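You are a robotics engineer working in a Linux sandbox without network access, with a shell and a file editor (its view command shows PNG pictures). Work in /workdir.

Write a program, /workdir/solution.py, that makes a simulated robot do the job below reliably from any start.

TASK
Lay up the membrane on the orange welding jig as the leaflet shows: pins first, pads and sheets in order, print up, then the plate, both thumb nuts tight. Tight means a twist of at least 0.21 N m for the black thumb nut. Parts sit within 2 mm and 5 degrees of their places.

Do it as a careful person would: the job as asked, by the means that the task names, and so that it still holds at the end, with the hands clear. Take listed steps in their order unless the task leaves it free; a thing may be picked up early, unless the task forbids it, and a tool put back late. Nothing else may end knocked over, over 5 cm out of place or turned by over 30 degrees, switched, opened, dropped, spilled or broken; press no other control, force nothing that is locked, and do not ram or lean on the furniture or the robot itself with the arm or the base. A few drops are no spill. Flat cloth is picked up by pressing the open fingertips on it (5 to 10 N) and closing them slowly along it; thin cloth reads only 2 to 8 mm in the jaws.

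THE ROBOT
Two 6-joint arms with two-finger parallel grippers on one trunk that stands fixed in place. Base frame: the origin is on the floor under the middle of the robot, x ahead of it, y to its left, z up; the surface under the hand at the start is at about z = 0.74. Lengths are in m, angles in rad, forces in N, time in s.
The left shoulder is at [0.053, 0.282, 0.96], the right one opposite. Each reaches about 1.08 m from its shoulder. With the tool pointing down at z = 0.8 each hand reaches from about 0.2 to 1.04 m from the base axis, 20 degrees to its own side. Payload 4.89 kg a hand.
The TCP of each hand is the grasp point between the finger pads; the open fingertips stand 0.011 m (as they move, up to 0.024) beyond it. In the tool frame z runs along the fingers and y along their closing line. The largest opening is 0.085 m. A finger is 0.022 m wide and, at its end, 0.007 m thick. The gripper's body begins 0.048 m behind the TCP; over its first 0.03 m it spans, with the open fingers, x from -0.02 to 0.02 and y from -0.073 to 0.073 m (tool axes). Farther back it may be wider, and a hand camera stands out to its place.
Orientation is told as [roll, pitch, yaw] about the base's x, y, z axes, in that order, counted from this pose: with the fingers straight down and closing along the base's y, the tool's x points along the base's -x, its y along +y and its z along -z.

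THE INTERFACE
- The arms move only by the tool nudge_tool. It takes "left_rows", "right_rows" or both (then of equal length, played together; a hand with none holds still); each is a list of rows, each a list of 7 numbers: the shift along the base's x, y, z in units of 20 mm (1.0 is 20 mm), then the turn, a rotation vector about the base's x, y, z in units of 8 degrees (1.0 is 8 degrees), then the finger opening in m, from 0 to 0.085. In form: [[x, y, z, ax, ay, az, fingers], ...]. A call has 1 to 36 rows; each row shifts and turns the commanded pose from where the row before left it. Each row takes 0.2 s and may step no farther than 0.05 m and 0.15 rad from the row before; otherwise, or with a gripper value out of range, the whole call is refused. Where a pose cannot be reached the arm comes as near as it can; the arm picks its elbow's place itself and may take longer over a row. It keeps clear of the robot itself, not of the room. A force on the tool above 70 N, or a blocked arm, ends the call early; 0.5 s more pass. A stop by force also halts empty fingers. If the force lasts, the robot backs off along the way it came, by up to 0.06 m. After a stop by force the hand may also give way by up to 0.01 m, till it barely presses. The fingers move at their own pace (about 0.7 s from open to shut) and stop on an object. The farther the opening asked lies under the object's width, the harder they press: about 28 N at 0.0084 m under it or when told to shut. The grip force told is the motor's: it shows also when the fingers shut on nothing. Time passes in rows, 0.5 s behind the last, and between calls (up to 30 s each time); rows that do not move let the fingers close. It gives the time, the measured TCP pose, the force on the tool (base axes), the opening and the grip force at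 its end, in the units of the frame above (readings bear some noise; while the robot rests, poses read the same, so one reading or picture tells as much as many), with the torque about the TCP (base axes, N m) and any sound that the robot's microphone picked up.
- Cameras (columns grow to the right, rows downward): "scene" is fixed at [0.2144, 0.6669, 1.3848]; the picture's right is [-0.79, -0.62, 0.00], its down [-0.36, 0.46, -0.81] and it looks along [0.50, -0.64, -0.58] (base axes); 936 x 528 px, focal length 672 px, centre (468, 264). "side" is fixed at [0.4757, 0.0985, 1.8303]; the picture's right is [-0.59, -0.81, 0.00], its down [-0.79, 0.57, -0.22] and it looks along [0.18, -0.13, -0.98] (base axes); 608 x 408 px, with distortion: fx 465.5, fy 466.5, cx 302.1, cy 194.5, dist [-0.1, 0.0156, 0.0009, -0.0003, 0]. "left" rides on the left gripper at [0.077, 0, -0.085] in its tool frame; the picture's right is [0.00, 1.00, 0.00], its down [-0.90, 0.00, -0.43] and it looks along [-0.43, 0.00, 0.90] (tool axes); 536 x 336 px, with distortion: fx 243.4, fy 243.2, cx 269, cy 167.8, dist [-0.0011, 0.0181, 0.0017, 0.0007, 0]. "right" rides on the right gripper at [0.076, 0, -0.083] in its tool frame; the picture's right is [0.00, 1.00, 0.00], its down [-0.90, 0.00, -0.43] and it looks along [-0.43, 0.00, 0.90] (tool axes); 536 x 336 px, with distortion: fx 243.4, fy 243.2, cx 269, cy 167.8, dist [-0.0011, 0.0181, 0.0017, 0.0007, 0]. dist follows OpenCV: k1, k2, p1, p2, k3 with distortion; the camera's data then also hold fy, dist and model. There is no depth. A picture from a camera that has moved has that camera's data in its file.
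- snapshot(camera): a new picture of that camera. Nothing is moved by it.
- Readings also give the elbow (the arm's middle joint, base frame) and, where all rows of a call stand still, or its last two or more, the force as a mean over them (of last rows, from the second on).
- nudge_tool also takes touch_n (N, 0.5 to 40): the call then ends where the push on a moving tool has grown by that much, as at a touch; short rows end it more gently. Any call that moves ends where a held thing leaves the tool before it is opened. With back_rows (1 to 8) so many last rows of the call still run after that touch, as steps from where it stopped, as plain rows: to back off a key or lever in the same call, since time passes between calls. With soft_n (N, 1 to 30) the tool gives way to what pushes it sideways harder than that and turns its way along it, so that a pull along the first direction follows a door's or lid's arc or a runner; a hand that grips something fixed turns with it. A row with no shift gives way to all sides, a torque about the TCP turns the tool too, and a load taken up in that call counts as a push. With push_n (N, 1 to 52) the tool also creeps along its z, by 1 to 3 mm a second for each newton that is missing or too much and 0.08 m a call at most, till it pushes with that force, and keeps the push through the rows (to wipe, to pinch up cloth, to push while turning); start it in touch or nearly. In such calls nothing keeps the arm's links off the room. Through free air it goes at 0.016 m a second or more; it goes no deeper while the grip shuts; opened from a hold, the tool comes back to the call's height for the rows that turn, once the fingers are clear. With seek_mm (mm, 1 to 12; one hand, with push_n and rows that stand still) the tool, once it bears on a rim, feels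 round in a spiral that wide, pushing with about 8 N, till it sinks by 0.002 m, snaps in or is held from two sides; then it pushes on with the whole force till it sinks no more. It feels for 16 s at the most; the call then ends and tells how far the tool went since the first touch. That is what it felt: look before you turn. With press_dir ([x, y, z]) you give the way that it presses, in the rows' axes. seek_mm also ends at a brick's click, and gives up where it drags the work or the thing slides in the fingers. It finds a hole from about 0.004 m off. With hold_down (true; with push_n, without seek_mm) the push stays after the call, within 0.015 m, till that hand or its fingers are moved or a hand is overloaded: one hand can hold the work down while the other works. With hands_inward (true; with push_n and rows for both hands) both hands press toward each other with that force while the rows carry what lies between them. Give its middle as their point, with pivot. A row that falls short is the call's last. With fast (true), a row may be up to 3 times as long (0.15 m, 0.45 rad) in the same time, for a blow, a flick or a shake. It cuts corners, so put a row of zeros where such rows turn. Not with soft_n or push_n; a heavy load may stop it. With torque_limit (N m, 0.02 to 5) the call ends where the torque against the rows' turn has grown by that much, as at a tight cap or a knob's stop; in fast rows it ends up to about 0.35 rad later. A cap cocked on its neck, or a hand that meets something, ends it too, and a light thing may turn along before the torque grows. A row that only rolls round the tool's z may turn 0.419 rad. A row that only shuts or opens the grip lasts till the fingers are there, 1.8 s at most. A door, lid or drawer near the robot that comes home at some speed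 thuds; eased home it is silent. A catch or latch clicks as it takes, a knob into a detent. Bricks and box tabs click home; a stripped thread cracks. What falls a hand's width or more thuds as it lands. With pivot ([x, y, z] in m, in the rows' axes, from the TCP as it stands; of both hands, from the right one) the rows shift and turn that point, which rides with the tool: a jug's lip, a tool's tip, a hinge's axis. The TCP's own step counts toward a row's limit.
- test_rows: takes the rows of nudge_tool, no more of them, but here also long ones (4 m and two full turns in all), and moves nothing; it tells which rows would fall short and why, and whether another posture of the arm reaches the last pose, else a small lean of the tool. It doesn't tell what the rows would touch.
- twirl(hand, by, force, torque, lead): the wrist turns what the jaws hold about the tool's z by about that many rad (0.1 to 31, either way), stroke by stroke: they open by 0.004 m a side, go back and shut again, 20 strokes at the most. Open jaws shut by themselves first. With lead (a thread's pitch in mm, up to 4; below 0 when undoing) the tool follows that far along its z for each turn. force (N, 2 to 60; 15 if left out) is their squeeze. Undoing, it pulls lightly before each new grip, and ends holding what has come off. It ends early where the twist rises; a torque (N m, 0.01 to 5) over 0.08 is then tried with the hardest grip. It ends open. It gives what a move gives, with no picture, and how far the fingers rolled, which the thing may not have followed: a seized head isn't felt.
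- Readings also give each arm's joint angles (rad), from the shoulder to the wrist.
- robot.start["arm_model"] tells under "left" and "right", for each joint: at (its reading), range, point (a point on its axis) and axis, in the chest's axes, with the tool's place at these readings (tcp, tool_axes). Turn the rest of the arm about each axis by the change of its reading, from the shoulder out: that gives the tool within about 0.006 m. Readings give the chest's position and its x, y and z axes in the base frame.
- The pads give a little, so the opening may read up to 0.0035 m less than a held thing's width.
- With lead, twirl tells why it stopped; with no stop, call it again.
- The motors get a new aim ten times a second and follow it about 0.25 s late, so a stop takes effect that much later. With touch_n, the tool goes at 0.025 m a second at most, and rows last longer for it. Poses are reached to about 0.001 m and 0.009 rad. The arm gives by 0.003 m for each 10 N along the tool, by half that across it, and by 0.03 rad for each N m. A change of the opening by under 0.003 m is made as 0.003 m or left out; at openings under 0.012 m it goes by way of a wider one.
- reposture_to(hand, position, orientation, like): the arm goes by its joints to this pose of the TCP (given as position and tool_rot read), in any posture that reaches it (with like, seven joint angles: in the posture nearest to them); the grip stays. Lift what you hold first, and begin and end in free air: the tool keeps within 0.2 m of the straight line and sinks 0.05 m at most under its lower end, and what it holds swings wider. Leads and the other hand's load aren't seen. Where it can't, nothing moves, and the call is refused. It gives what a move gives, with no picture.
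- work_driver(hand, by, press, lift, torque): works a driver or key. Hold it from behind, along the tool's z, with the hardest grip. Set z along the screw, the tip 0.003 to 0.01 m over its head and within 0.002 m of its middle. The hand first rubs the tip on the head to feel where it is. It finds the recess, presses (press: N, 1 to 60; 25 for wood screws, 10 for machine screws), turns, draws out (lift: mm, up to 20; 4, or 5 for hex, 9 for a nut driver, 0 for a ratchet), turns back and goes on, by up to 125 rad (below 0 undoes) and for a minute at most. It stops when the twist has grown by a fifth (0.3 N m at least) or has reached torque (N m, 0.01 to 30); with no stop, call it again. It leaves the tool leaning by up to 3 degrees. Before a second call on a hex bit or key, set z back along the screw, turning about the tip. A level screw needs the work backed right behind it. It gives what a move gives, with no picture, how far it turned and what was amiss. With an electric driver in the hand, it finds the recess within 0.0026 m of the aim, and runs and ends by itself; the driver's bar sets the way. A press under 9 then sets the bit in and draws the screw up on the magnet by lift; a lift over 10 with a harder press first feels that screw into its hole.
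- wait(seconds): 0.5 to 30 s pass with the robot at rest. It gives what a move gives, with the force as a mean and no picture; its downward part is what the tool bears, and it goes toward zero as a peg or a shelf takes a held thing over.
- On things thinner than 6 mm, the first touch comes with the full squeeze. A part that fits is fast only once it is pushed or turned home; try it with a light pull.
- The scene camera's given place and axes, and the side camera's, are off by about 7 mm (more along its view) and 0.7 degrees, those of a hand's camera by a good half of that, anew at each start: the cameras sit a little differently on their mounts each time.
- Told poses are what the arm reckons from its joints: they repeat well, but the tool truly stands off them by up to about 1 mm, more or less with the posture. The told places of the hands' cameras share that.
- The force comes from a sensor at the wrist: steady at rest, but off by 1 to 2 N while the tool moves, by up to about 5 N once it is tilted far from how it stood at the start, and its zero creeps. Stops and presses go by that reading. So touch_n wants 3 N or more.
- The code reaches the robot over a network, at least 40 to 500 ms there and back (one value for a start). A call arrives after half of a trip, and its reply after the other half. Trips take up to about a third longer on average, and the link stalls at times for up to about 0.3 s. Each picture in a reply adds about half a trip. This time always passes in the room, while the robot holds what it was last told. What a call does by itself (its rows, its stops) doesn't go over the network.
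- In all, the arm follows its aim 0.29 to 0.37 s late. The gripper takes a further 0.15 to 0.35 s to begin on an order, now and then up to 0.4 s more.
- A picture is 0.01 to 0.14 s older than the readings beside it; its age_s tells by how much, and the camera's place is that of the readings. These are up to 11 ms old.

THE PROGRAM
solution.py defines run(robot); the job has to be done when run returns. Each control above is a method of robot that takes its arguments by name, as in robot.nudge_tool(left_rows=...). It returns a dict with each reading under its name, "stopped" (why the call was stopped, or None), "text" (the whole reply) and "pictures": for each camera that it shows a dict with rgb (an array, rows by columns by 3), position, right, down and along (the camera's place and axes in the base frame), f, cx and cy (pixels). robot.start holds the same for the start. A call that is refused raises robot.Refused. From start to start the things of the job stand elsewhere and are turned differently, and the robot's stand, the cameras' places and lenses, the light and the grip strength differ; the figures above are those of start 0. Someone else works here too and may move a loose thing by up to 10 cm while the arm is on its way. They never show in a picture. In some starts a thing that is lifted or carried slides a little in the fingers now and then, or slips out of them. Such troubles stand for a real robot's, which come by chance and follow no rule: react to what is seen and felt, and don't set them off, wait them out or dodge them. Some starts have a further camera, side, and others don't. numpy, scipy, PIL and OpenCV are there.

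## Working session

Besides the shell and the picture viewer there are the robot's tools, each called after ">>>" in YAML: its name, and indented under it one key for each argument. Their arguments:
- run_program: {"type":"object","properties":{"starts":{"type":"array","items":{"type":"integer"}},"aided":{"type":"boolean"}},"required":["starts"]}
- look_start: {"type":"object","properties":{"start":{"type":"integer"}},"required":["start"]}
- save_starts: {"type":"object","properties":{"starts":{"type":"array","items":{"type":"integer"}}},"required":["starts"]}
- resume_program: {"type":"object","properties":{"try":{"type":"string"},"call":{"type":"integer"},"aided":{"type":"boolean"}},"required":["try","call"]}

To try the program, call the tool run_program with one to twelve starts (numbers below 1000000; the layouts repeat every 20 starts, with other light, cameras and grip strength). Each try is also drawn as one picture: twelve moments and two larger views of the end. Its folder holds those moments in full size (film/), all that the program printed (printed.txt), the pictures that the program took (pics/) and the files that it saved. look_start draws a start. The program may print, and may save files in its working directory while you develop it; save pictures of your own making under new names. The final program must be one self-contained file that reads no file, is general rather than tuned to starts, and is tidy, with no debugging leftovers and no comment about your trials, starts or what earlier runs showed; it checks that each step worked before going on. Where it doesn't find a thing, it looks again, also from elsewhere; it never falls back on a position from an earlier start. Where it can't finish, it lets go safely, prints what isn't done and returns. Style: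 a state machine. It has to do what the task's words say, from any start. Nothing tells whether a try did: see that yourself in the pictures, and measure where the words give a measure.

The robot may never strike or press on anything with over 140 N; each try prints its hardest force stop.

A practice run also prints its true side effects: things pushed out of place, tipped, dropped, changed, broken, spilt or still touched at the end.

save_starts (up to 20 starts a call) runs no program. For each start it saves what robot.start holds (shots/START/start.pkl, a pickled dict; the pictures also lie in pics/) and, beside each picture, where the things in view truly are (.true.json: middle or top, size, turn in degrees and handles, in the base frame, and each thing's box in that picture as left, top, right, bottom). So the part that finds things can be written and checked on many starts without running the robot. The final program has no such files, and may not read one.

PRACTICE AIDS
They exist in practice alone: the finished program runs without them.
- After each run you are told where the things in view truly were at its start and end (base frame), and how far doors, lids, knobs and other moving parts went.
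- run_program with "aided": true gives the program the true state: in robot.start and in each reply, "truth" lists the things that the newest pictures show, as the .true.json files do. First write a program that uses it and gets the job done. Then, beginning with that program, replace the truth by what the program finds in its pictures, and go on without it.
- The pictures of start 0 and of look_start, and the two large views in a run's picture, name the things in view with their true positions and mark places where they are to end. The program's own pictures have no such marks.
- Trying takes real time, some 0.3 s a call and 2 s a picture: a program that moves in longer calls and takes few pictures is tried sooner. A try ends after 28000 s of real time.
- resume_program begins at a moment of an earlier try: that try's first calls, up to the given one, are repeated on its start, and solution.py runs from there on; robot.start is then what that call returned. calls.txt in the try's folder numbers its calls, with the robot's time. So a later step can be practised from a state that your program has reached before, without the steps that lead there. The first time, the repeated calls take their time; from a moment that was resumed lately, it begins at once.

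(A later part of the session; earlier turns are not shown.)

```bash
cd /workdir && cat dev/src/d_find.py dev/src/e_bench.py
```

```text
# ---------------------------------------------------------------- evidence in pictures, from -1 (no) to 1 (yes)

def hue(rgb):
    log = np.log(rgb + 4)
    return log[..., ::2] - log[..., 1:2]


def hue_distances(rgb):
    red, blue = np.moveaxis(hue(rgb), -1, 0)
    return {name: np.hypot(red - known[0], blue - known[1]) for name, known in HUES.items()}


def colour_evidence(rgb, name):
    """Whether the hue is nearer to this one than to any other; the two reds count as one."""
    distance = hue_distances(rgb)
    own = np.min([distance.pop(key) for key in (('jig', 'pad') if name in ('jig', 'pad') else (name,))], 0)
    return np.clip((np.min(list(distance.values()), 0) - own) / 0.2, -1, 1)


def light_evidence(rgb):
    return np.minimum(colour_evidence(rgb, 'grey'), np.clip((rgb[..., 0] - 80) / 20, -1, 1))


def dark_evidence(rgb):
    return np.minimum(colour_evidence(rgb, 'grey'), np.clip((135 - rgb[..., 0]) / 30, -1, 1))


def layer_evidence(rgb, kind, near_jig=False):
    if kind in ('white', 'plate'):
        return light_evidence(rgb)
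    evidence = colour_evidence(rgb, kind)
    if kind == 'green':     # in glare its hue comes close to the mat's
        return np.maximum(evidence, np.clip((rgb[..., 1] - rgb[..., 0] - 65) / 15, -1, 1))
    if kind == 'pad' and near_jig:
        distance = hue_distances(rgb)
        return np.clip((distance['jig'] - distance['pad']) / 0.1, -1, evidence)
    return evidence


def brass_evidence(rgb):
    return np.clip(1.6 - np.linalg.norm(hue(rgb) - np.float32(BRASS), axis=-1) / 0.2, -1, 1)


def nut_evidence(rgb):
    return np.maximum(dark_evidence(rgb), brass_evidence(rgb))


def stands_out(image, size):
    """By how much things less than size pixels wide exceed their surroundings."""
    return cv2.morphologyEx(image, cv2.MORPH_TOPHAT, cv2.getStructuringElement(cv2.MORPH_ELLIPSE, (int(size) | 1,) * 2))


def steel_evidence(rgb, pixel_size):
    """Something slender that is greyer and paler than what it lies on."""
    grey = -hue_distances(rgb)['grey']
    greyer, paler = (stands_out(image, 0.02 / pixel_size) for image in (grey, np.log(rgb.min(-1) + 6)))
    evidence = np.maximum(np.minimum(greyer / 0.12 - 2, paler / 0.1 - 1), paler / 0.25 - 2)
    return np.clip(np.minimum(evidence, (grey + 0.38) / 0.08), -1, 1)


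def bore_evidence(rgb, pixel_size):
    return np.clip(3 * stands_out(-np.log(rgb.mean(-1) + 6), 0.018 / pixel_size) - 1, -1, 1)


# ---------------------------------------------------------------- searching for patterns

def within(x, y, width, length):
    return (abs(x) < width / 2) & (abs(y) < length / 2)


def framed(x, y, width, length, margin):
    """A pattern that asks for evidence inside a rectangle and for none around it."""
    return 2.0 * within(x, y, width, length) - within(x, y, width + 2 * margin, length + 2 * margin)


def ringed(x, y, radius, inner, outer):
    """A pattern that asks for evidence inside a circle and for none in a ring around it."""
    distance = np.hypot(x, y)
    return 1.0 * (distance < radius) - ((inner < distance) & (distance < outer))


def degrees(*arguments):
    return np.radians(np.arange(*arguments))


class Chart:
    """A grid over an area (middle and half sides) on which views are merged and searched."""

    def __init__(self, area, z, cell):
        self.cell = cell
        axes = [middle + np.arange(-half, half, cell) for middle, half in zip(*area)]
        self.points = np.stack(np.meshgrid(*axes, [z], indexing='ij'), -1)[:, :, 0]

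    def inside(self, box):
        covered = np.zeros(self.points.shape[:2], np.uint8)
        cells = (box.corners() - self.points[0, 0])[:, 1::-1] / self.cell
        return cv2.fillConvexPoly(covered, cv2.convexHull(np.round(cells).astype(np.int32)), 1) > 0

    def merge(self, views, measure):
        """The mean of measure(rgb) over the views, near ones first, and how many see each cell."""
        total, weights, count = np.zeros((3, *self.points.shape[:2]), np.float32)
        for view in views:
            near = view.faces(self.points)
            if near.any():
                part = ndimage.find_objects(near.astype(int))[0]
                pixels = view.project(self.points[part])
                seen = near[part] & (view.sample(view.clear, pixels) > 0.99)
                weight = seen / np.sum((self.points[part] - view.camera.p) ** 2, -1) ** 2
                rgb = np.where(seen[..., None], view.sample(view.rgb, pixels), np.float32(255))
                total[part] += weight * measure(rgb)
                weights[part] += weight
                count[part] += seen
        return total / np.maximum(weights, 1e-6), count

    def search(self, evidence, pattern, size, yaws, least, allowed=True):
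        """Poses at which the evidence matches pattern(x, y), the best first, each with its score."""
        steps = np.arange(-int(size / self.cell), int(size / self.cell) + 1) * self.cell
        x, y = np.meshgrid(steps, steps, indexing='ij')
        best, angle = np.zeros((2, *evidence.shape), np.float32)
        for yaw in yaws:
            c, s = np.cos(yaw), np.sin(yaw)
            kernel = pattern(c * x + s * y, c * y - s * x).astype(np.float32)
            for side in (kernel > 0, kernel < 0):
                kernel[side] /= 2 * abs(kernel[side].sum())
            score = cv2.filter2D(evidence, -1, kernel, borderType=cv2.BORDER_CONSTANT) * allowed
            angle[score > best] = yaw
            best = np.maximum(best, score)
        while best.max() > least:
            cell = np.unravel_index(np.argmax(best), best.shape)
            yield Pose.flat(*self.points[cell], angle[cell]), best[cell]
            best[np.linalg.norm(self.points[..., :2] - self.points[cell][:2], axis=-1) < min(size, 0.04)] = 0


# ---------------------------------------------------------------- the fixed things

def find_jig(views, area, bench):
    def pattern(x, y):
        return framed(x, y, *BASE_SIZE[:2], 0.016) - 4.0 * within(x - LABEL[0], y, *LABEL[1:])

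    chart = Chart(area, bench + BASE_SIZE[2], 0.003)
    evidence, _ = chart.merge(views, lambda rgb: colour_evidence(rgb, 'jig'))
    for pose, _ in chart.search(evidence, pattern, 0.18, degrees(-180, 180, 4), 0.5):
        return pose.shifted(-BASE_SIZE[2] * UP)
    return None


def fit_jig(views, pose):
    """The jig's pose together with the mounting of the camera that took the views."""
    top = BASE_SIZE[2]
    marks = [hole(rectangle(LABEL[0], 0, top, *LABEL[1:]))]
    marks += [hole(ring(x, y, top + 0.0005, SCREW_RADIUS, 10)) for x, y in SCREWS]
    edges = rectangle(0, 0, top, *BASE_SIZE[:2])
    sights = [(view, view.rgb[..., 1] - view.rgb[..., 0],
               np.vstack([sharp_edges(edges, pose.inverse()(view.camera.p), top), *marks])) for view in views]
    return fit_outline(sights, pose, (0.01, 0.01, 0, 0, 0, 0.05), (0.004,) * 3 + (0.01,) * 3,
                       reaches=(20, 14, 8, 4, 2, 2))


def find_holder(views, area, bench):
    def pattern(x, y):
        return framed(x, y, *HOLDER_SIZE[:2], 0.008)

    chart = Chart(area, bench + HOLDER_SIZE[2], 0.0015)
    evidence, _ = chart.merge(views, dark_evidence)
    for pose, _ in chart.search(evidence, pattern, 0.08, degrees(-90, 90, 2), 0.5):
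        return [Box('holder', pose.shifted(-HOLDER_SIZE[2] * UP), HOLDER_SIZE)]
    return []


def find_leaflet(views, area, bench):
    """The leaflet's board, found by its foot, with its stand and the wall behind it."""
    width = BOARD_SIZE[1]

    def pattern(x, y):
        ends = within(x - 0.004, abs(y) - width / 2 - 0.015, 0.016, 0.030)
        return 1.0 * within(x - 0.006, y, 0.012, width) - within(x + 0.005, y, 0.010, width) - 4.0 * ends

    chart = Chart(area, bench + 0.002, 0.002)
    evidence, _ = chart.merge(views, light_evidence)
    for foot, _ in chart.search(evidence, pattern, 0.25, degrees(-30, 30, 0.75), 0.55):
        slope = foot * Pose(R=turn((0, -BOARD_SLOPE, 0)))
        return [Box('leaflet', slope * Pose((BOARD_SIZE[0] / 2, 0, -BOARD_SIZE[2])), BOARD_SIZE),
                Box('leaflet', foot * Pose((0.145, 0, 0)), (0.10, width, 0.13)),
                Box('wall', Pose(foot.p + (0.26, 0, 0)), (0.10, 2.0, 1.0))]
    return []


# ---------------------------------------------------------------- fitting the parts

def layer_outline(kind):
    width, length, top = SIZES[kind]
    holes = [ring(x, y, top, PIN_HOLE_RADIUS) for x, y in BUSHINGS]
    holes += [ring(x, y, top, STUD_HOLE_RADIUS) for x, y in STUDS]
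    return np.vstack([rectangle(0, 0, top, width, length), hole(np.vstack(holes))])


def fit_layer(views, kind, pose, spread, reaches):
    """Fit a sheet, a pad or the plate by where its own colour ends."""
    top = SIZES[kind][2]
    plain = pose([[(x, y, top) for x in (-0.018, -0.012, 0.012, 0.018) for y in np.arange(-0.12, 0.121, 0.005)
                   if kind in ('pad', 'plate') or abs(y) > 0.09]])
    sights = []
    for view in views:
        own = view.colours(plain)
        if len(own) > 8:
            outline = sharp_edges(layer_outline(kind), pose.inverse()(view.camera.p), top)
            sights.append((view, view.rgb - np.median(own, 0), outline))
    return fit_outline(sights, pose, spread, reaches=reaches, bleed=0.3) if sights else Fit(pose, None, 0.0, 0)


def fit_held_layer(view, kind, grip):
    """Fit a layer in the jaws, which may have slid or tipped from where the grip had it."""
    def merit(fit):
        change = grip * view.tool.inverse() * fit.pose
        return fit.count - 100 * change.tilt - 500 * np.linalg.norm(change.p)

    guesses = [view.tool.nudged((slide, 0, sink, 0, tip, 0)) * grip.inverse()
               for tip, slide, sink in product(np.linspace(-0.3, 0.3, 13), np.linspace(-0.009, 0.009, 7),
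                                               (-0.004, 0.0, 0.004))]
    return max((fit_layer([view], kind, guess, (0.001, 0.002, 0.002, 0.025, 0.01, 0.01), (4, 2, 2))
                for guess in guesses), key=merit)


def shows_on_top(view, kind, under, pose):
    """Whether the plain ends of a layer at this pose have its colour rather than that of the one under it."""
    ends = pose([corners((-0.018, -0.012, 0.012, 0.018), (-0.12, -0.1, 0.1, 0.12), (0,))])
    distance = hue_distances(view.colours(ends))
    own, other = (distance.get(name, distance['grey']) for name in (kind, under))
    return np.sum(own < other) > max(3, 0.7 * len(own))


def fit_nut(views, pose, spread):
    """Fit an upright nut by its rim and its dark bore."""
    radius, height = PROFILES['nut'][-1]
    top = pose([discs((0.6 * radius, height))])
    sights = []
    for view in views:
        rim = sharp_edges(ring(0, 0, height, radius, 36), pose.inverse()(view.camera.p), 0.003)
        own = np.median(view.sample(view.rgb, view.project(top)), 1)
        sights += [(view, (view.rgb - own) * 150 / (own.mean() + 20), rim),
                   (view, 60 * np.log(view.rgb.mean(-1) + 6), ring(0, 0, height, BORE_RADIUS))]
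    return fit_outline(sights, pose, spread, bleed=0.2)


def fit_tipped_nut(views, part):
    """Scores and poses of a nut, from each way that it can rest, by its knob, its boss and its bore."""
    boss, _, (_, height) = PROFILES['nut']
    clues = []
    for view in views:
        bore = bore_evidence(view.rgb, view.pixel_size(part.middle))
        clues += [(view, nut_evidence(view.rgb), discs(*PROFILES['nut']), 0.005),
                  (view, 0.6 * brass_evidence(view.rgb), discs(boss), 0.003),
                  (view, 0.4 * bore, discs((BORE_RADIUS, height)), 0.003),
                  (view, 0.2 * bore, discs((BORE_RADIUS, 0.0)), 0.003)]
    for tilt, yaw in [(0, 0), (np.pi, 0), *product((NUT_LEAN, np.pi / 2), degrees(0, 360, 90))]:
        guess = Box.about('nut', Pose.flat(*part.middle, yaw).tipped(tilt))
        yield fit_silhouettes(clues, guess, (0.003, 0.003, 0.003, 0.3, 0.3, 0), 100)


def fit_pin(views, pose):
    """Fit a standing pin by the flat of its tip."""
    tip = ring(0, 0, SIZES['pin'][2], PIN_TIP_RADIUS)
    for reach in (4, 2):
        middle = pose(tip[None, :, :3] * (0.3, 0.3, 1))
        sights = [(view, view.rgb - view.sample(view.rgb, view.project(middle)).mean(1), tip) for view in views]
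        fit = fit_outline(sights, pose, (0.002, 0.002, 0.003, 0, 0, 0), reaches=(reach, 2), bleed=0.2)
        pose = fit.pose
    return fit


def fit_lying_pin(views, part):
    """Scores and poses of a lying pin, with its tip at either end."""
    shape = discs(*PROFILES['pin'])
    clues = [(view, steel_evidence(view.rgb, view.pixel_size(part.middle)), shape, 0.002) for view in views]
    for end in (0, np.pi):
        guess = Box.about('pin', Pose(part.middle, turn(end * UP) @ part.pose.R))
        yield fit_silhouettes(clues, guess, (0.002, 0.002, 0.002, 0.06, 0.06, 0))


def refit(views, part):
    """Scores, from 0 to about 1, and poses at which the views show a part near its own pose."""
    if part.kind in LAYERS:
        spread = (0.004, 0.004, 0.004, 0.01, 0.002 if part.pose.tilt < 0.02 else 0.05, 0.04)
        fit = max((fit_layer(views, part.kind, part.pose * Pose.flat(0, 0, 0, end), spread, (8, 5, 3, 2, 2))
                   for end in (0, np.pi)), key=lambda fit: fit.count)
        return [(fit.share * (fit.count > 40), fit.pose)]
    views = [view for view in views if view.shows(part.middle)]
    if not views:
        return [(0.0, part.pose)]
    if part.kind == 'pin' and part.pose.tilt < 0.6:
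        fit = fit_pin(views, part.pose)
    elif part.upright:
        fit = fit_nut(views, part.pose, (0.003, 0.003, 0.002, 0, 0, 0))
    else:
        return list((fit_lying_pin if part.kind == 'pin' else fit_tipped_nut)(views, part))
    return [(fit.share, fit.pose)]


# ---------------------------------------------------------------- looking for the parts

class Scan:
    """Guesses, each a score and a Box, at parts that rest on the bench, the racks or the holder."""
    tip_heights = (0.030,)

    def __init__(self, bench, views, area, kind):
        self.bench, self.views, self.area, self.kind = bench, views, area, kind

    def guesses(self):
        return {'pin': self.pins, 'nut': self.nuts}.get(self.kind, self.layers)()

    def evidence(self, chart, measure, but):
        return chart.merge([view.without(self.bench.boxes(*but)) for view in self.views], measure)

    def peaks(self, height, cell, measure, pattern, size, yaws=(0.0,), but=(), most=5):
        """The places where a pattern shows best at a height, other than on known things (but these)."""
        chart = Chart(self.area, self.bench.height + height, cell)
        evidence, count = self.evidence(chart, measure, but)
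        return islice(chart.search(evidence, pattern, size, yaws, 0.3, count > 1), most)

    def layers(self):
        kind = self.kind
        width, length, thickness = SIZES[kind]

        def pattern(x, y):
            holes = sum(np.hypot(x - a, y - b) < 0.005 for a, b in BUSHINGS + STUDS)
            printed = within(x, y, width - 0.008, 0.145) & (kind not in ('pad', 'plate'))
            return framed(x, y, width, length, 0.008) - 4.0 * holes - printed

        top = thickness + (0.0 if kind == 'plate' else RACK_HEIGHT)
        for pose, score in self.peaks(top, 0.002, lambda rgb: layer_evidence(rgb, kind), pattern, 0.14,
                                      degrees(-180, 180, 4), ('rack',), 3):
            yield score, Box(kind, pose.shifted(-thickness * UP))

    def nut_peaks(self, height):
        return self.peaks(height, 0.0015, nut_evidence, lambda x, y: ringed(x, y, 0.012, 0.018, 0.026), 0.03, most=3)

    def nuts(self):
        height = SIZES['nut'][2]
        for pose, score in self.nut_peaks(height):
            yield score, Box('nut', pose.shifted(-height * UP))

    def pins(self):
        """A standing pin mirrors its surroundings and shows only its tip; a lying one shows whole."""
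        width, _, length = SIZES['pin']

        def steel(rgb):
            return steel_evidence(rgb, 0.001)

        def tip(x, y):
            return ringed(x, y, PIN_TIP_RADIUS, 0.006, 0.010)

        def body(x, y):
            around = 1.0 * within(x, y, width + 0.012, length + 0.013) - within(x, y, width + 0.004, length + 0.005)
            return within(x, y, width - 0.003, length - 0.003) - around

        for height in self.tip_heights:
            for pose, score in self.peaks(height, 0.001, steel, tip, 0.012, but=('holder', 'jig', 'plate', 'pin')):
                yield score, Box('pin', pose.shifted(-length * UP))
        for pose, score in self.peaks(width / 2, 0.001, steel, body, 0.024, degrees(0, 180, 10), most=3):
            yield score + 0.2, Box.about('pin', pose.tipped(np.pi / 2))


class FallScan(Scan):
    """Guesses at parts that have fallen, onto anything and any way up: they are new since the first views."""
    tip_heights = (0.020, 0.029)

    def evidence(self, chart, measure, but):
        if self.kind not in LAYERS:     # heights count from whatever lies on the bench
            rises = [chart.inside(box) * (box.top - self.bench.height) for box in self.bench.supports()]
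            chart.points[..., 2] += np.max(rises, 0)
        gone = [part for part in self.bench.first_parts if part.kind == self.kind]
        then, seen = chart.merge([view.without(gone) for view in self.bench.first_views], measure)
        now, count = chart.merge(self.views, measure)
        return np.clip(now - cv2.dilate(np.where(seen, then, np.float32(-1)), None) - 1, -1, 1), count

    def layers(self):
        kind = self.kind
        width, length, thickness = SIZES[kind]
        face = corners((-width / 2, width / 2), (-length / 2, length / 2), (thickness,))

        def measure(rgb):
            return layer_evidence(rgb, kind, near_jig=True)

        views = [view.without(self.bench.of_kind(kind)) for view in self.views]
        for height in (0.01, 0.035, 0.06):
            for pose, score in self.peaks(height, 0.003, measure, lambda x, y: framed(x, y, width, length, 0.012),
                                          0.15, degrees(-90, 90, 4), most=2):
                sights = [(view, measure(view.rgb)) for view in views if view.faces(pose.p)]
                for band, spread in ((0.012, (0.008, 0.012, 0.012, 0.1, 0.3, 0.05)),
                                     (0.004, (0.002, 0.003, 0.003, 0.02, 0.1, 0.01))):
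                    _, pose = fit_silhouettes([(*sight, face, band) for sight in sights], Box(kind, pose), spread)
                yield score, Box(kind, pose)

    def nuts(self):
        for pose, score in self.nut_peaks(0.011):
            yield score, Box.about('nut', pose.tipped(NUT_LEAN))
        for seat, rise in product(self.bench.seats('nut'), (0.001, 0.005, 0.009)):
            yield 0.5, Box('nut', self.bench.jig * Pose(seat + rise * UP))


SURE_SCORE = 1.0        # for a new find: its pattern's score and its fit's together
LEAST_SCORE = 0.38      # for the fit of a part where it is expected


class Bench:
    """What is known of the bench: the fixed things and the parts, each as a Box."""

    def __init__(self, jig):
        self.jig, self.height = jig, jig.p[2]
        self.fixed = [Box('jig', jig, BASE_SIZE), Box('jig', jig, BED_SIZE)]
        self.fixed += [Box('stud', jig * Pose((x, y, 0)), STUD_SIZE) for x, y in STUDS]
        self.parts = []
        self.whole = (jig.p[:2] + (0.075, 0), (0.345, 0.44))
        self.first_views, self.first_parts = [], []     # the bench as it was found

    def boxes(self, *but):
        """Everything but these boxes and kinds."""
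        return [box for box in self.fixed + self.parts if box not in but and box.kind not in but]

    def supports(self):
        return [box for box in self.fixed + self.parts if box.kind in ('jig', 'holder', *LAYERS)]

    def of_kind(self, kind):
        return [box for box in self.fixed + self.parts if box.kind == kind and not box.placed]

    def missing(self, kind):
        return LEAFLET.count(kind) - sum(part.kind == kind for part in self.parts)

    def forget(self, part):
        self.parts = [other for other in self.parts if other is not part]

    def update(self, views, area, wanted):
        """Check the loose parts against views of an area, and look for those missing; the wanted kind may have fallen."""
        if not self.of_kind('leaflet'):
            self.fixed += find_leaflet(views, area, self.height)
        if not self.of_kind('holder'):
            self.fixed += find_holder(views, area, self.height)
        for part in self.parts:
            inside = np.all(abs(part.middle[:2] - area[0]) < area[1])
            if inside and not part.placed and sum(view.shows(part.middle) for view in views) > 1:
                self.confirm(views, part)
        if self.first_views:
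            self.look_for(FallScan(self, views, area, wanted))
        for kind in LAYERS:
            self.look_for(Scan(self, views, area, kind))
        if not self.first_views:
            self.add_racks()
        for kind in ('nut', 'pin'):
            self.look_for(Scan(self, views, area, kind))
        if not self.first_views:
            self.first_views, self.first_parts = views, [copy(part) for part in self.parts]

    def look_for(self, scan):
        if not self.missing(scan.kind):
            return
        guesses = [(score + self.refit(scan.views, part), part) for score, part in scan.guesses()]
        for score, part in sorted(guesses, key=lambda guess: -guess[0]):
            if score > SURE_SCORE and self.missing(part.kind) and not any(map(part.coincides, self.parts)):
                self.parts.append(part)

    def confirm(self, views, part):
        """Correct a part's pose from views, or forget it if they do not show it."""
        shown = self.refit(views, part) > LEAST_SCORE
        if not shown:
            self.forget(part)
        return shown

    def refit(self, views, part):
        """Give a part the pose that agrees best with the views and with what it can rest on; returns the score."""
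        best = -np.inf
        for score, pose in refit(views, part):
            guess = Box(part.kind, pose)
            score -= 50 * self.bed_down(guess)
            if score > best:
                best, part.pose = score, guess.pose
        return best

    def bed_down(self, part):
        """Bring a pin or nut that nearly rests to rest; returns how far a part floats or is sunk into the bench."""
        if part.kind in LAYERS:
            return max(self.height - part.corners()[:, 2].min() - 0.003, 0)
        for tilt, slack in ((0, 0.35), (np.pi, 0.35)) if part.kind == 'nut' else ((np.pi / 2, 0.15),):
            if abs(part.pose.tilt - tilt) < slack:
                part.pose = Box.about(part.kind, Pose.flat(*part.middle, part.pose.hinge).tipped(tilt)).pose
        tip = part.pose(part.size * UP)
        for bushing in self.jig([(*xy, BED_SIZE[2] - 0.005) for xy in BUSHINGS]) if part.kind == 'pin' else ():
            if 0.0035 < np.hypot(*(tip - bushing)[:2]) < 0.012 and 0.024 < (tip - bushing)[2] < 0.032:
                axis = unit(tip - bushing)      # it is cocked in the bushing's mouth
                part.pose = Pose(tip - part.size[2] * axis, turn(np.cross(UP, axis)))
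        hull = part.hull()
        tops = [np.where(box.covers(hull, -0.002), box.top, self.height) for box in self.boxes(*PROFILES, 'leaflet')]
        gap = np.min(hull[:, 2] - np.max(tops, 0))
        if part.pose.tilt > 0.6 and abs(gap) < 0.004:
            part.pose = part.pose.shifted(-gap * UP)
        return max(gap - 0.003, self.height - hull[:, 2].min() - 0.003, 0)

    def add_racks(self):
        """A rack stands under each row of sheets: three bars on two low rails."""
        left = [part for part in self.parts if part.kind in LAYERS and part.kind != 'plate']
        while left:
            row = [part for part in left if abs(left[0].pose.inverse()(part.pose.p)[1]) < 0.1]
            left = [part for part in left if part not in row]
            middle = np.mean([part.pose.p for part in row], 0)
            frame = Pose.flat(*middle[:2], self.height, row[0].pose.yaw)
            half = max(abs(frame.inverse()(part.pose.p)[0]) for part in row) + RACK_OVERHANG
            self.fixed += [Box('rack', frame * Pose((0, y, 0)), (2 * half, 0.015, RACK_HEIGHT)) for y in RACK_BARS]
            self.fixed += [Box('rack', frame * Pose((x * (half - 0.008), 0, 0)), (0.017, 0.16, 0.005)) for x in (-1, 1)]

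    def seats(self, kind):
        """The free places for a part of this kind, as points in the jig's frame."""
        placed = [part for part in self.parts if part.placed]
        stack = BED_SIZE[2] + sum(part.size[2] for part in placed if part.kind in LAYERS)
        if kind in LAYERS:
            return [np.array([0, 0, stack])]
        points = [np.r_[xy, PIN_SEAT] for xy in BUSHINGS] if kind == 'pin' else [np.r_[xy, stack] for xy in STUDS]
        return [point for point in points
                if not any(part.kind == kind and part.covers(self.jig(point)) for part in placed)]

    def seat_under(self, part):
        """The free place that a part has found by itself, though it may not be right down; or None."""
        pose = self.jig.inverse() * part.pose
        turned = abs(pose.yaw) * part.size[1] / 2 if part.kind in LAYERS else 0.0
        for seat in self.seats(part.kind):
            if np.hypot(*(pose.p - seat)[:2]) + turned < 0.0035 and pose.p[2] < seat[2] + 0.016 and part.upright:
                return seat
        return None

    def spots(self, part):
        """Free places on the bench in front of the jig, where either hand gets at a part."""
        points = [self.jig.p + (x, y, 0) for x in (-0.13, -0.16, -0.11, -0.19) for y in (0, 0.04, -0.04, 0.08, -0.08)]
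        boxes = self.boxes(part)
        room = [min(gaps(Box(part.kind, Pose(point)).corners()[None], np.eye(3), boxes).min(), 0.05) for point in points]
        return [points[k] for k in np.argsort(-np.round(room, 2), kind='stable')[:5] if room[k] > 0.008]
```

```bash
cd /workdir && cat dev/src/f_arm.py dev/src/g_plan.py
```

```text
# ---------------------------------------------------------------- the arms

class Link:
    """Calls the robot and keeps its latest readings."""

    def __init__(self, robot):
        self.robot = robot
        self.reply = robot.start

    def call(self, control, **arguments):
        try:
            reply = getattr(self.robot, control)(**arguments)
        except self.robot.Refused as refusal:
            raise Trouble(f'{control} was refused: {refusal}')
        if 'time_s' in reply:
            self.reply = reply
        return reply


class Arm:
    """One arm: its readings, its reach, its moves and its camera."""

    def __init__(self, link, name):
        self.link, self.name = link, name
        self.side = 1 if name == 'left' else -1
        self.opening = min(self.width, WIDE_OPEN)
        self.aim = self.pose            # the commanded pose, from which the next rows count
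        self.mounting = np.zeros(6)
        self.jig = None                 # the jig's pose as this arm reckons it
        start = link.robot.start
        model = start['arm_model'][name]
        point, across = np.array(model['point']), np.array(model['axis'][1])
        in_plane = point - np.outer(point @ across, across)
        self.shoulder = np.array(start['chest position']) + point[0]
        self.stretch = sum(np.linalg.norm(in_plane[a] - in_plane[b]) for a, b in ((3, 1), (4, 3)))
        self.offset = (point[6] - point[0]) @ across
        self.hand = (model['tcp'] - point[5]) @ model['tool_axes'][2]
        self.wrist = np.sqrt(np.sum((model['tcp'] - point[5]) ** 2) - self.hand ** 2)

    def reading(self, what):
        return np.array(self.link.reply[f'{self.name}_{what}'], float)

    @property
    def pose(self):
        R = Rotation.from_euler('xyz', self.reading('tool_rot')).as_matrix() @ FINGERS_DOWN
        return Pose(self.reading('position'), R)

    @property
    def width(self):
        return float(self.reading('gripper_width'))

    def posture(self, tool):
        """With the tool at this pose: the reach to spare, the arm's heading and the wrist's roll."""
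        wrist = tool.p - self.hand * tool.R[:, 2] - self.shoulder
        radius = max(np.hypot(*wrist[:2]), abs(self.offset) + 1e-3)
        heading = np.arctan2(wrist[1], wrist[0]) - np.arcsin(self.offset / radius)
        across = np.array([-np.sin(heading), np.cos(heading), 0.0])
        ahead = unit(np.cross(tool.R[:, 2], across))
        spare = self.stretch - np.linalg.norm(wrist - self.offset * across - self.wrist * ahead)
        return spare, heading, np.arctan2(-ahead @ tool.R[:, 1], -ahead @ tool.R[:, 0])

    def reaches(self, tool):
        spare, _, roll = self.posture(tool)
        return spare > 0.013 and abs(roll) < 2.9 and tool.p[1] * self.side > -0.22

    def leaning_out(self, tool, pivot):
        """The pose, leaned about a point by as much as it takes to reach it."""
        axis = np.cross(unit((pivot - self.shoulder) * (1, 1, 0)), UP)
        for lean in np.arange(0, 0.9, 0.05):
            leaned = Pose(pivot, turn(lean * axis)) * tool.shifted(-pivot)
            if self.posture(leaned)[0] > 0.014:
                break
        return leaned

    def path(self, poses, step):
        """Poses from one to the next in straight lines, with the wrist inside its range."""
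        path = [poses[0]]
        for start, goal in zip(poses, poses[1:]):
            a, b = split_axes(start.R), split_axes(goal.R)
            for angles, pose in ((a, start), (b, goal)):
                heading = self.posture(pose)[1]
                angles[0] = heading + wrap(angles[0] - heading)
            turning = abs(b[0] - a[0]) + np.linalg.norm(b[1:] - a[1:])
            count = int(np.ceil(max(np.linalg.norm(goal.p - start.p) / step, turning / 0.145) - 1e-4))
            for share in np.arange(1, count + 1) / max(count, 1):
                angles = a + share * (b - a)
                path.append(Pose(start.p + share * (goal.p - start.p), tool_axes(angles[0], angles[1:])))
        return path

    def call(self, control, aim=None, **arguments):
        """Make a call that moves this arm, and follow where its commanded pose has got to."""
        reply = self.link.call(control, **arguments)
        arrived = aim and not reply['stopped'] and aim.near(self.pose, 0.0018, 0.012)
        self.aim = aim.toward(self.pose, 0.3) if arrived else self.pose
        return reply

    def move(self, *poses, opening=None, step=0.04, rest=1, **options):
        """Go through poses and rest for some rows; returns why it was stopped, or None."""
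        if opening is not None:
            self.opening = float(np.clip(opening, 0.0, WIDE_OPEN))
        path = self.path([self.aim, *poses], step)
        path += [path[-1]] * rest
        for first in range(0, len(path) - 1, 36):
            part = path[first:first + 37]
            rows = [[*((b.p - a.p) / 0.02).tolist(),
                     *(turn_vector(b.R @ a.R.T) / np.radians(8)).tolist(), self.opening]
                    for a, b in zip(part, part[1:])]
            stopped = self.call('nudge_tool', part[-1], **{f'{self.name}_rows': rows}, **options)['stopped']
            if stopped:
                return stopped
        return None

    def go(self, *poses, **options):
        """A move through free air."""
        stopped = self.move(*poses, **options)
        if stopped or not self.pose.near(poses[-1], 0.008, 0.05):
            raise Trouble(f'the {self.name} arm was {stopped or "unable to reach its aim"}')

    def settle(self, goal):
        """Go to a pose nearby, as exactly as the steps of the joints allow."""
        for _ in range(4):
            if self.pose.near(goal, 0.0007, 0.006):
                break
            self.go(goal)

    def lower(self, z, touch=4.0):
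        """Go straight down to a height, or to a touch; returns how far above that height it ended."""
        self.move(self.aim.shifted((z - self.aim.p[2]) * UP), step=0.003, touch_n=touch)
        return self.pose.p[2] - z

    def jaws(self, opening):
        self.move(opening=opening, rest=3)

    def look(self, opening=None):
        """A picture, blind where the fingers are, or where they would be at this opening."""
        picture = self.link.call('snapshot', camera=self.name)['pictures'][self.name]
        return View(picture, self.pose, opening or self.width, self.mounting)


# ---------------------------------------------------------------- planning a grip

@dataclass
class Hold:
    """How a kind of part is held. Heights count from its underside."""
    openings: tuple     # to come down with, the roomiest first
    squeeze: float      # the opening asked for to hold it
    contact: float      # height of the middle of the contact
    tips: float         # height of the fingertips
    leaning_tips: float = None


HOLDS = {'pin': Hold((0.024, 0.016), 0.004, 0.019, 0.015, 0.011),
         'nut': Hold((0.045, 0.038), 0.024, 0.012, 0.005, 0.002),
         'plate': Hold((0.064, 0.058), 0.040, 0.006, 0.002, 0.0015)}
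SHEET_HOLD = Hold((0.064, 0.058), 0.046, 0.0, -0.008)
LYING_PIN_TIPS = 0.0012
STAND_UP_LEAN = 0.96        # a lying pin is taken at this lean, and stood up at the rest of a right angle
LEANS = (0.2, 0.35, 0.5, 0.65, 0.8, 0.9)
YAWS = np.radians(np.arange(0, 360, 10))
TRAVEL_HEIGHT = 0.072       # of the lowest point of the hand and its load


def hold_of(part):
    return HOLDS.get(part.kind, SHEET_HOLD)


def pinch(width, contact, tips, lean=0.0):
    """A tool that shuts along x on a contact over the origin. Its camera is toward y, and uppermost."""
    R = turn((lean, 0, 0)) @ tool_axes(-np.pi / 2)
    rise, slope = contact - tips, max(np.tan(lean), 1e-6)
    chord = (-rise * slope, min(rise / slope, FINGER_WIDTH / np.cos(lean) - rise * slope))
    lowest_corner = np.array([0, -np.mean(chord), tips])
    return Pose(lowest_corner + FINGER_WIDTH / 2 * R[:, 0] - fingertip(width) * R[:, 2], R)


@dataclass
class Plan:
    arm: Arm
    part: Box
    start: Pose         # of the part, turned so that the jaws shut along its x axis
    grip: Pose          # the tool in the part's frame
    opening: float
    cost: float
    goal: Pose = None
    final: bool = False     # whether the goal is the part's place on the jig


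class Planner:
    """Chooses the arm, the grip and the goal for a part."""

    def __init__(self, bench, arms):
        self.bench, self.arms = bench, arms

    def aloft(self, tool, load=None):
        """The pose, raised until the hand and its load (a Box in the tool's frame, which may sag) clear the studs."""
        points = hand_solids(tool, 0.02).reshape(-1, 3)
        if load is not None:
            points = np.vstack([points, tool(load.corners()) - 0.08 * load.size[1] * UP])
        return tool.shifted(max(self.bench.height + TRAVEL_HEIGHT - points[:, 2].min(), 0) * UP)

    def cost(self, arm, tool, opening, boxes):
        """How awkward it is to come straight down to a pose; infinite if that cannot be done."""
        if not (arm.reaches(tool) and arm.reaches(self.aloft(tool).shifted(0.01 * UP))):
            return np.inf
        solids = hand_solids(tool, opening)
        near = [box for box in boxes if np.linalg.norm(box.middle - tool.p) < 0.2 + max(box.size)]
        room = gaps(np.vstack([solids + rise * UP for rise in (0, 0.03, 0.06)]), tool.R, near) if near else np.ones(1)
        if room.min() < 0.0005 or solids[..., 2].min() < self.bench.height + 0.0005:
            return np.inf
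        wanted = np.array([0.03 if box.kind in ('leaflet', 'wall') else 0.01 for box in near])
        spare, _, roll = arm.posture(tool)
        return (np.sum(np.maximum(1 - room / wanted, 0) ** 2) + 0.03 * abs(roll) ** 2
                + 0.3 * max(1 - spare / 0.08, 0) + 0.3 * (np.pi - tool.tilt))

    def grips(self, part, leans):
        """Pairs of the part's pose and a tool pose in its frame, each with a penalty."""
        hold, width = hold_of(part), part.size[0]
        if part.lying:
            foot, axis = part.pose.p, part.pose.R[:, 2]
            for lean in leans:
                for end in (0, np.pi) if lean < STAND_UP_LEAN else (0,):
                    along = 0.018 if lean == STAND_UP_LEAN else 0.012
                    frame = Pose.flat(*(foot + along * axis - width / 2 * UP), np.arctan2(axis[0], -axis[1]) + end)
                    yield part.pose, part.pose.inverse() * frame * pinch(width, width / 2, LYING_PIN_TIPS, lean), 0.0
            return
        for lean in leans:
            grip = pinch(width, hold.contact, hold.leaning_tips if lean else hold.tips, lean)
            if part.kind == 'plate':
                for end in (0, np.pi):
                    for cant in (0.0, -0.04, 0.04, -0.07, 0.07) if lean else (0.0,):
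                        canted = Pose((0, 0, abs(cant) * width / 2), turn((0, cant, 0))) * grip
                        yield part.pose, Pose.flat(0, 0, 0, end) * canted, 8 * abs(cant)
            elif part.kind in LAYERS:
                for end in (0, np.pi):
                    for rank, offset in enumerate((0.030, 0.042, 0.018, 0.0)):
                        yield part.pose, Pose.flat(0, 0, 0, end) * grip.shifted((0, offset, 0)), 0.1 * rank
            else:
                for yaw in YAWS:
                    yield Pose.flat(*part.pose.p, yaw), grip, 0.0

    def stages(self, part):
        """Leans to try, goals for an arm and whether they are final; the most direct way first."""
        bench = self.bench
        yaws = [0.0] if part.kind in LAYERS else YAWS

        def seats(arm):
            return [arm.jig * Pose.flat(*seat, yaw) for seat in bench.seats(part.kind) for yaw in yaws]

        def spots(_):
            return [Pose.flat(*spot, yaw) for spot in bench.spots(part) for yaw in yaws[::2]]

        def crosswise(_):
            return [Pose.flat(*spot + part.size[0] / 2 * UP, yaw) * Pose(R=turn((0, np.pi / 2, 0)))
                    for spot in bench.spots(part) for yaw in (-np.pi / 2, np.pi / 2)]

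        if part.lying:
            return [((STAND_UP_LEAN,), spots, False), ((0.0, *LEANS), crosswise, False)]
        if part.kind in HOLDS:
            return [((0.0,), seats, True), ((0.0, *LEANS), spots, False)]
        return [((0.0,), seats, True)]

    def best_goal(self, plan, goals, final):
        """Give a plan the least awkward of these goals; returns whether there is one."""
        boxes = self.bench.boxes(plan.part, *(LAYERS if final else ()))
        opening = hold_of(plan.part).openings[-1]
        costs = [self.cost(plan.arm, goal * plan.grip, opening, boxes) for goal in goals]
        if not costs or min(costs) == np.inf:
            return False
        plan.goal, plan.final = goals[np.argmin(costs)], final
        plan.cost += min(costs)
        return True

    def plan(self, part, arms=None):
        boxes = self.bench.boxes(part)
        for stage, (leans, goals, final) in enumerate(self.stages(part)):
            plans = []
            for arm in arms or self.arms:
                picks = [Plan(arm, part, start, grip, opening,
                              10 * stage + penalty + 0.3 * rank + self.cost(arm, start * grip, opening, boxes))
                         for start, grip, penalty in self.grips(part, leans)
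                         for rank, opening in enumerate(hold_of(part).openings)]
                picks = sorted((pick for pick in picks if pick.cost < np.inf), key=lambda pick: pick.cost)
                places = goals(arm) if picks else []
                plans += next(([pick] for pick in picks[:8] if self.best_goal(pick, places, final)), [])
            if plans:
                return min(plans, key=lambda plan: plan.cost)
        return None
```

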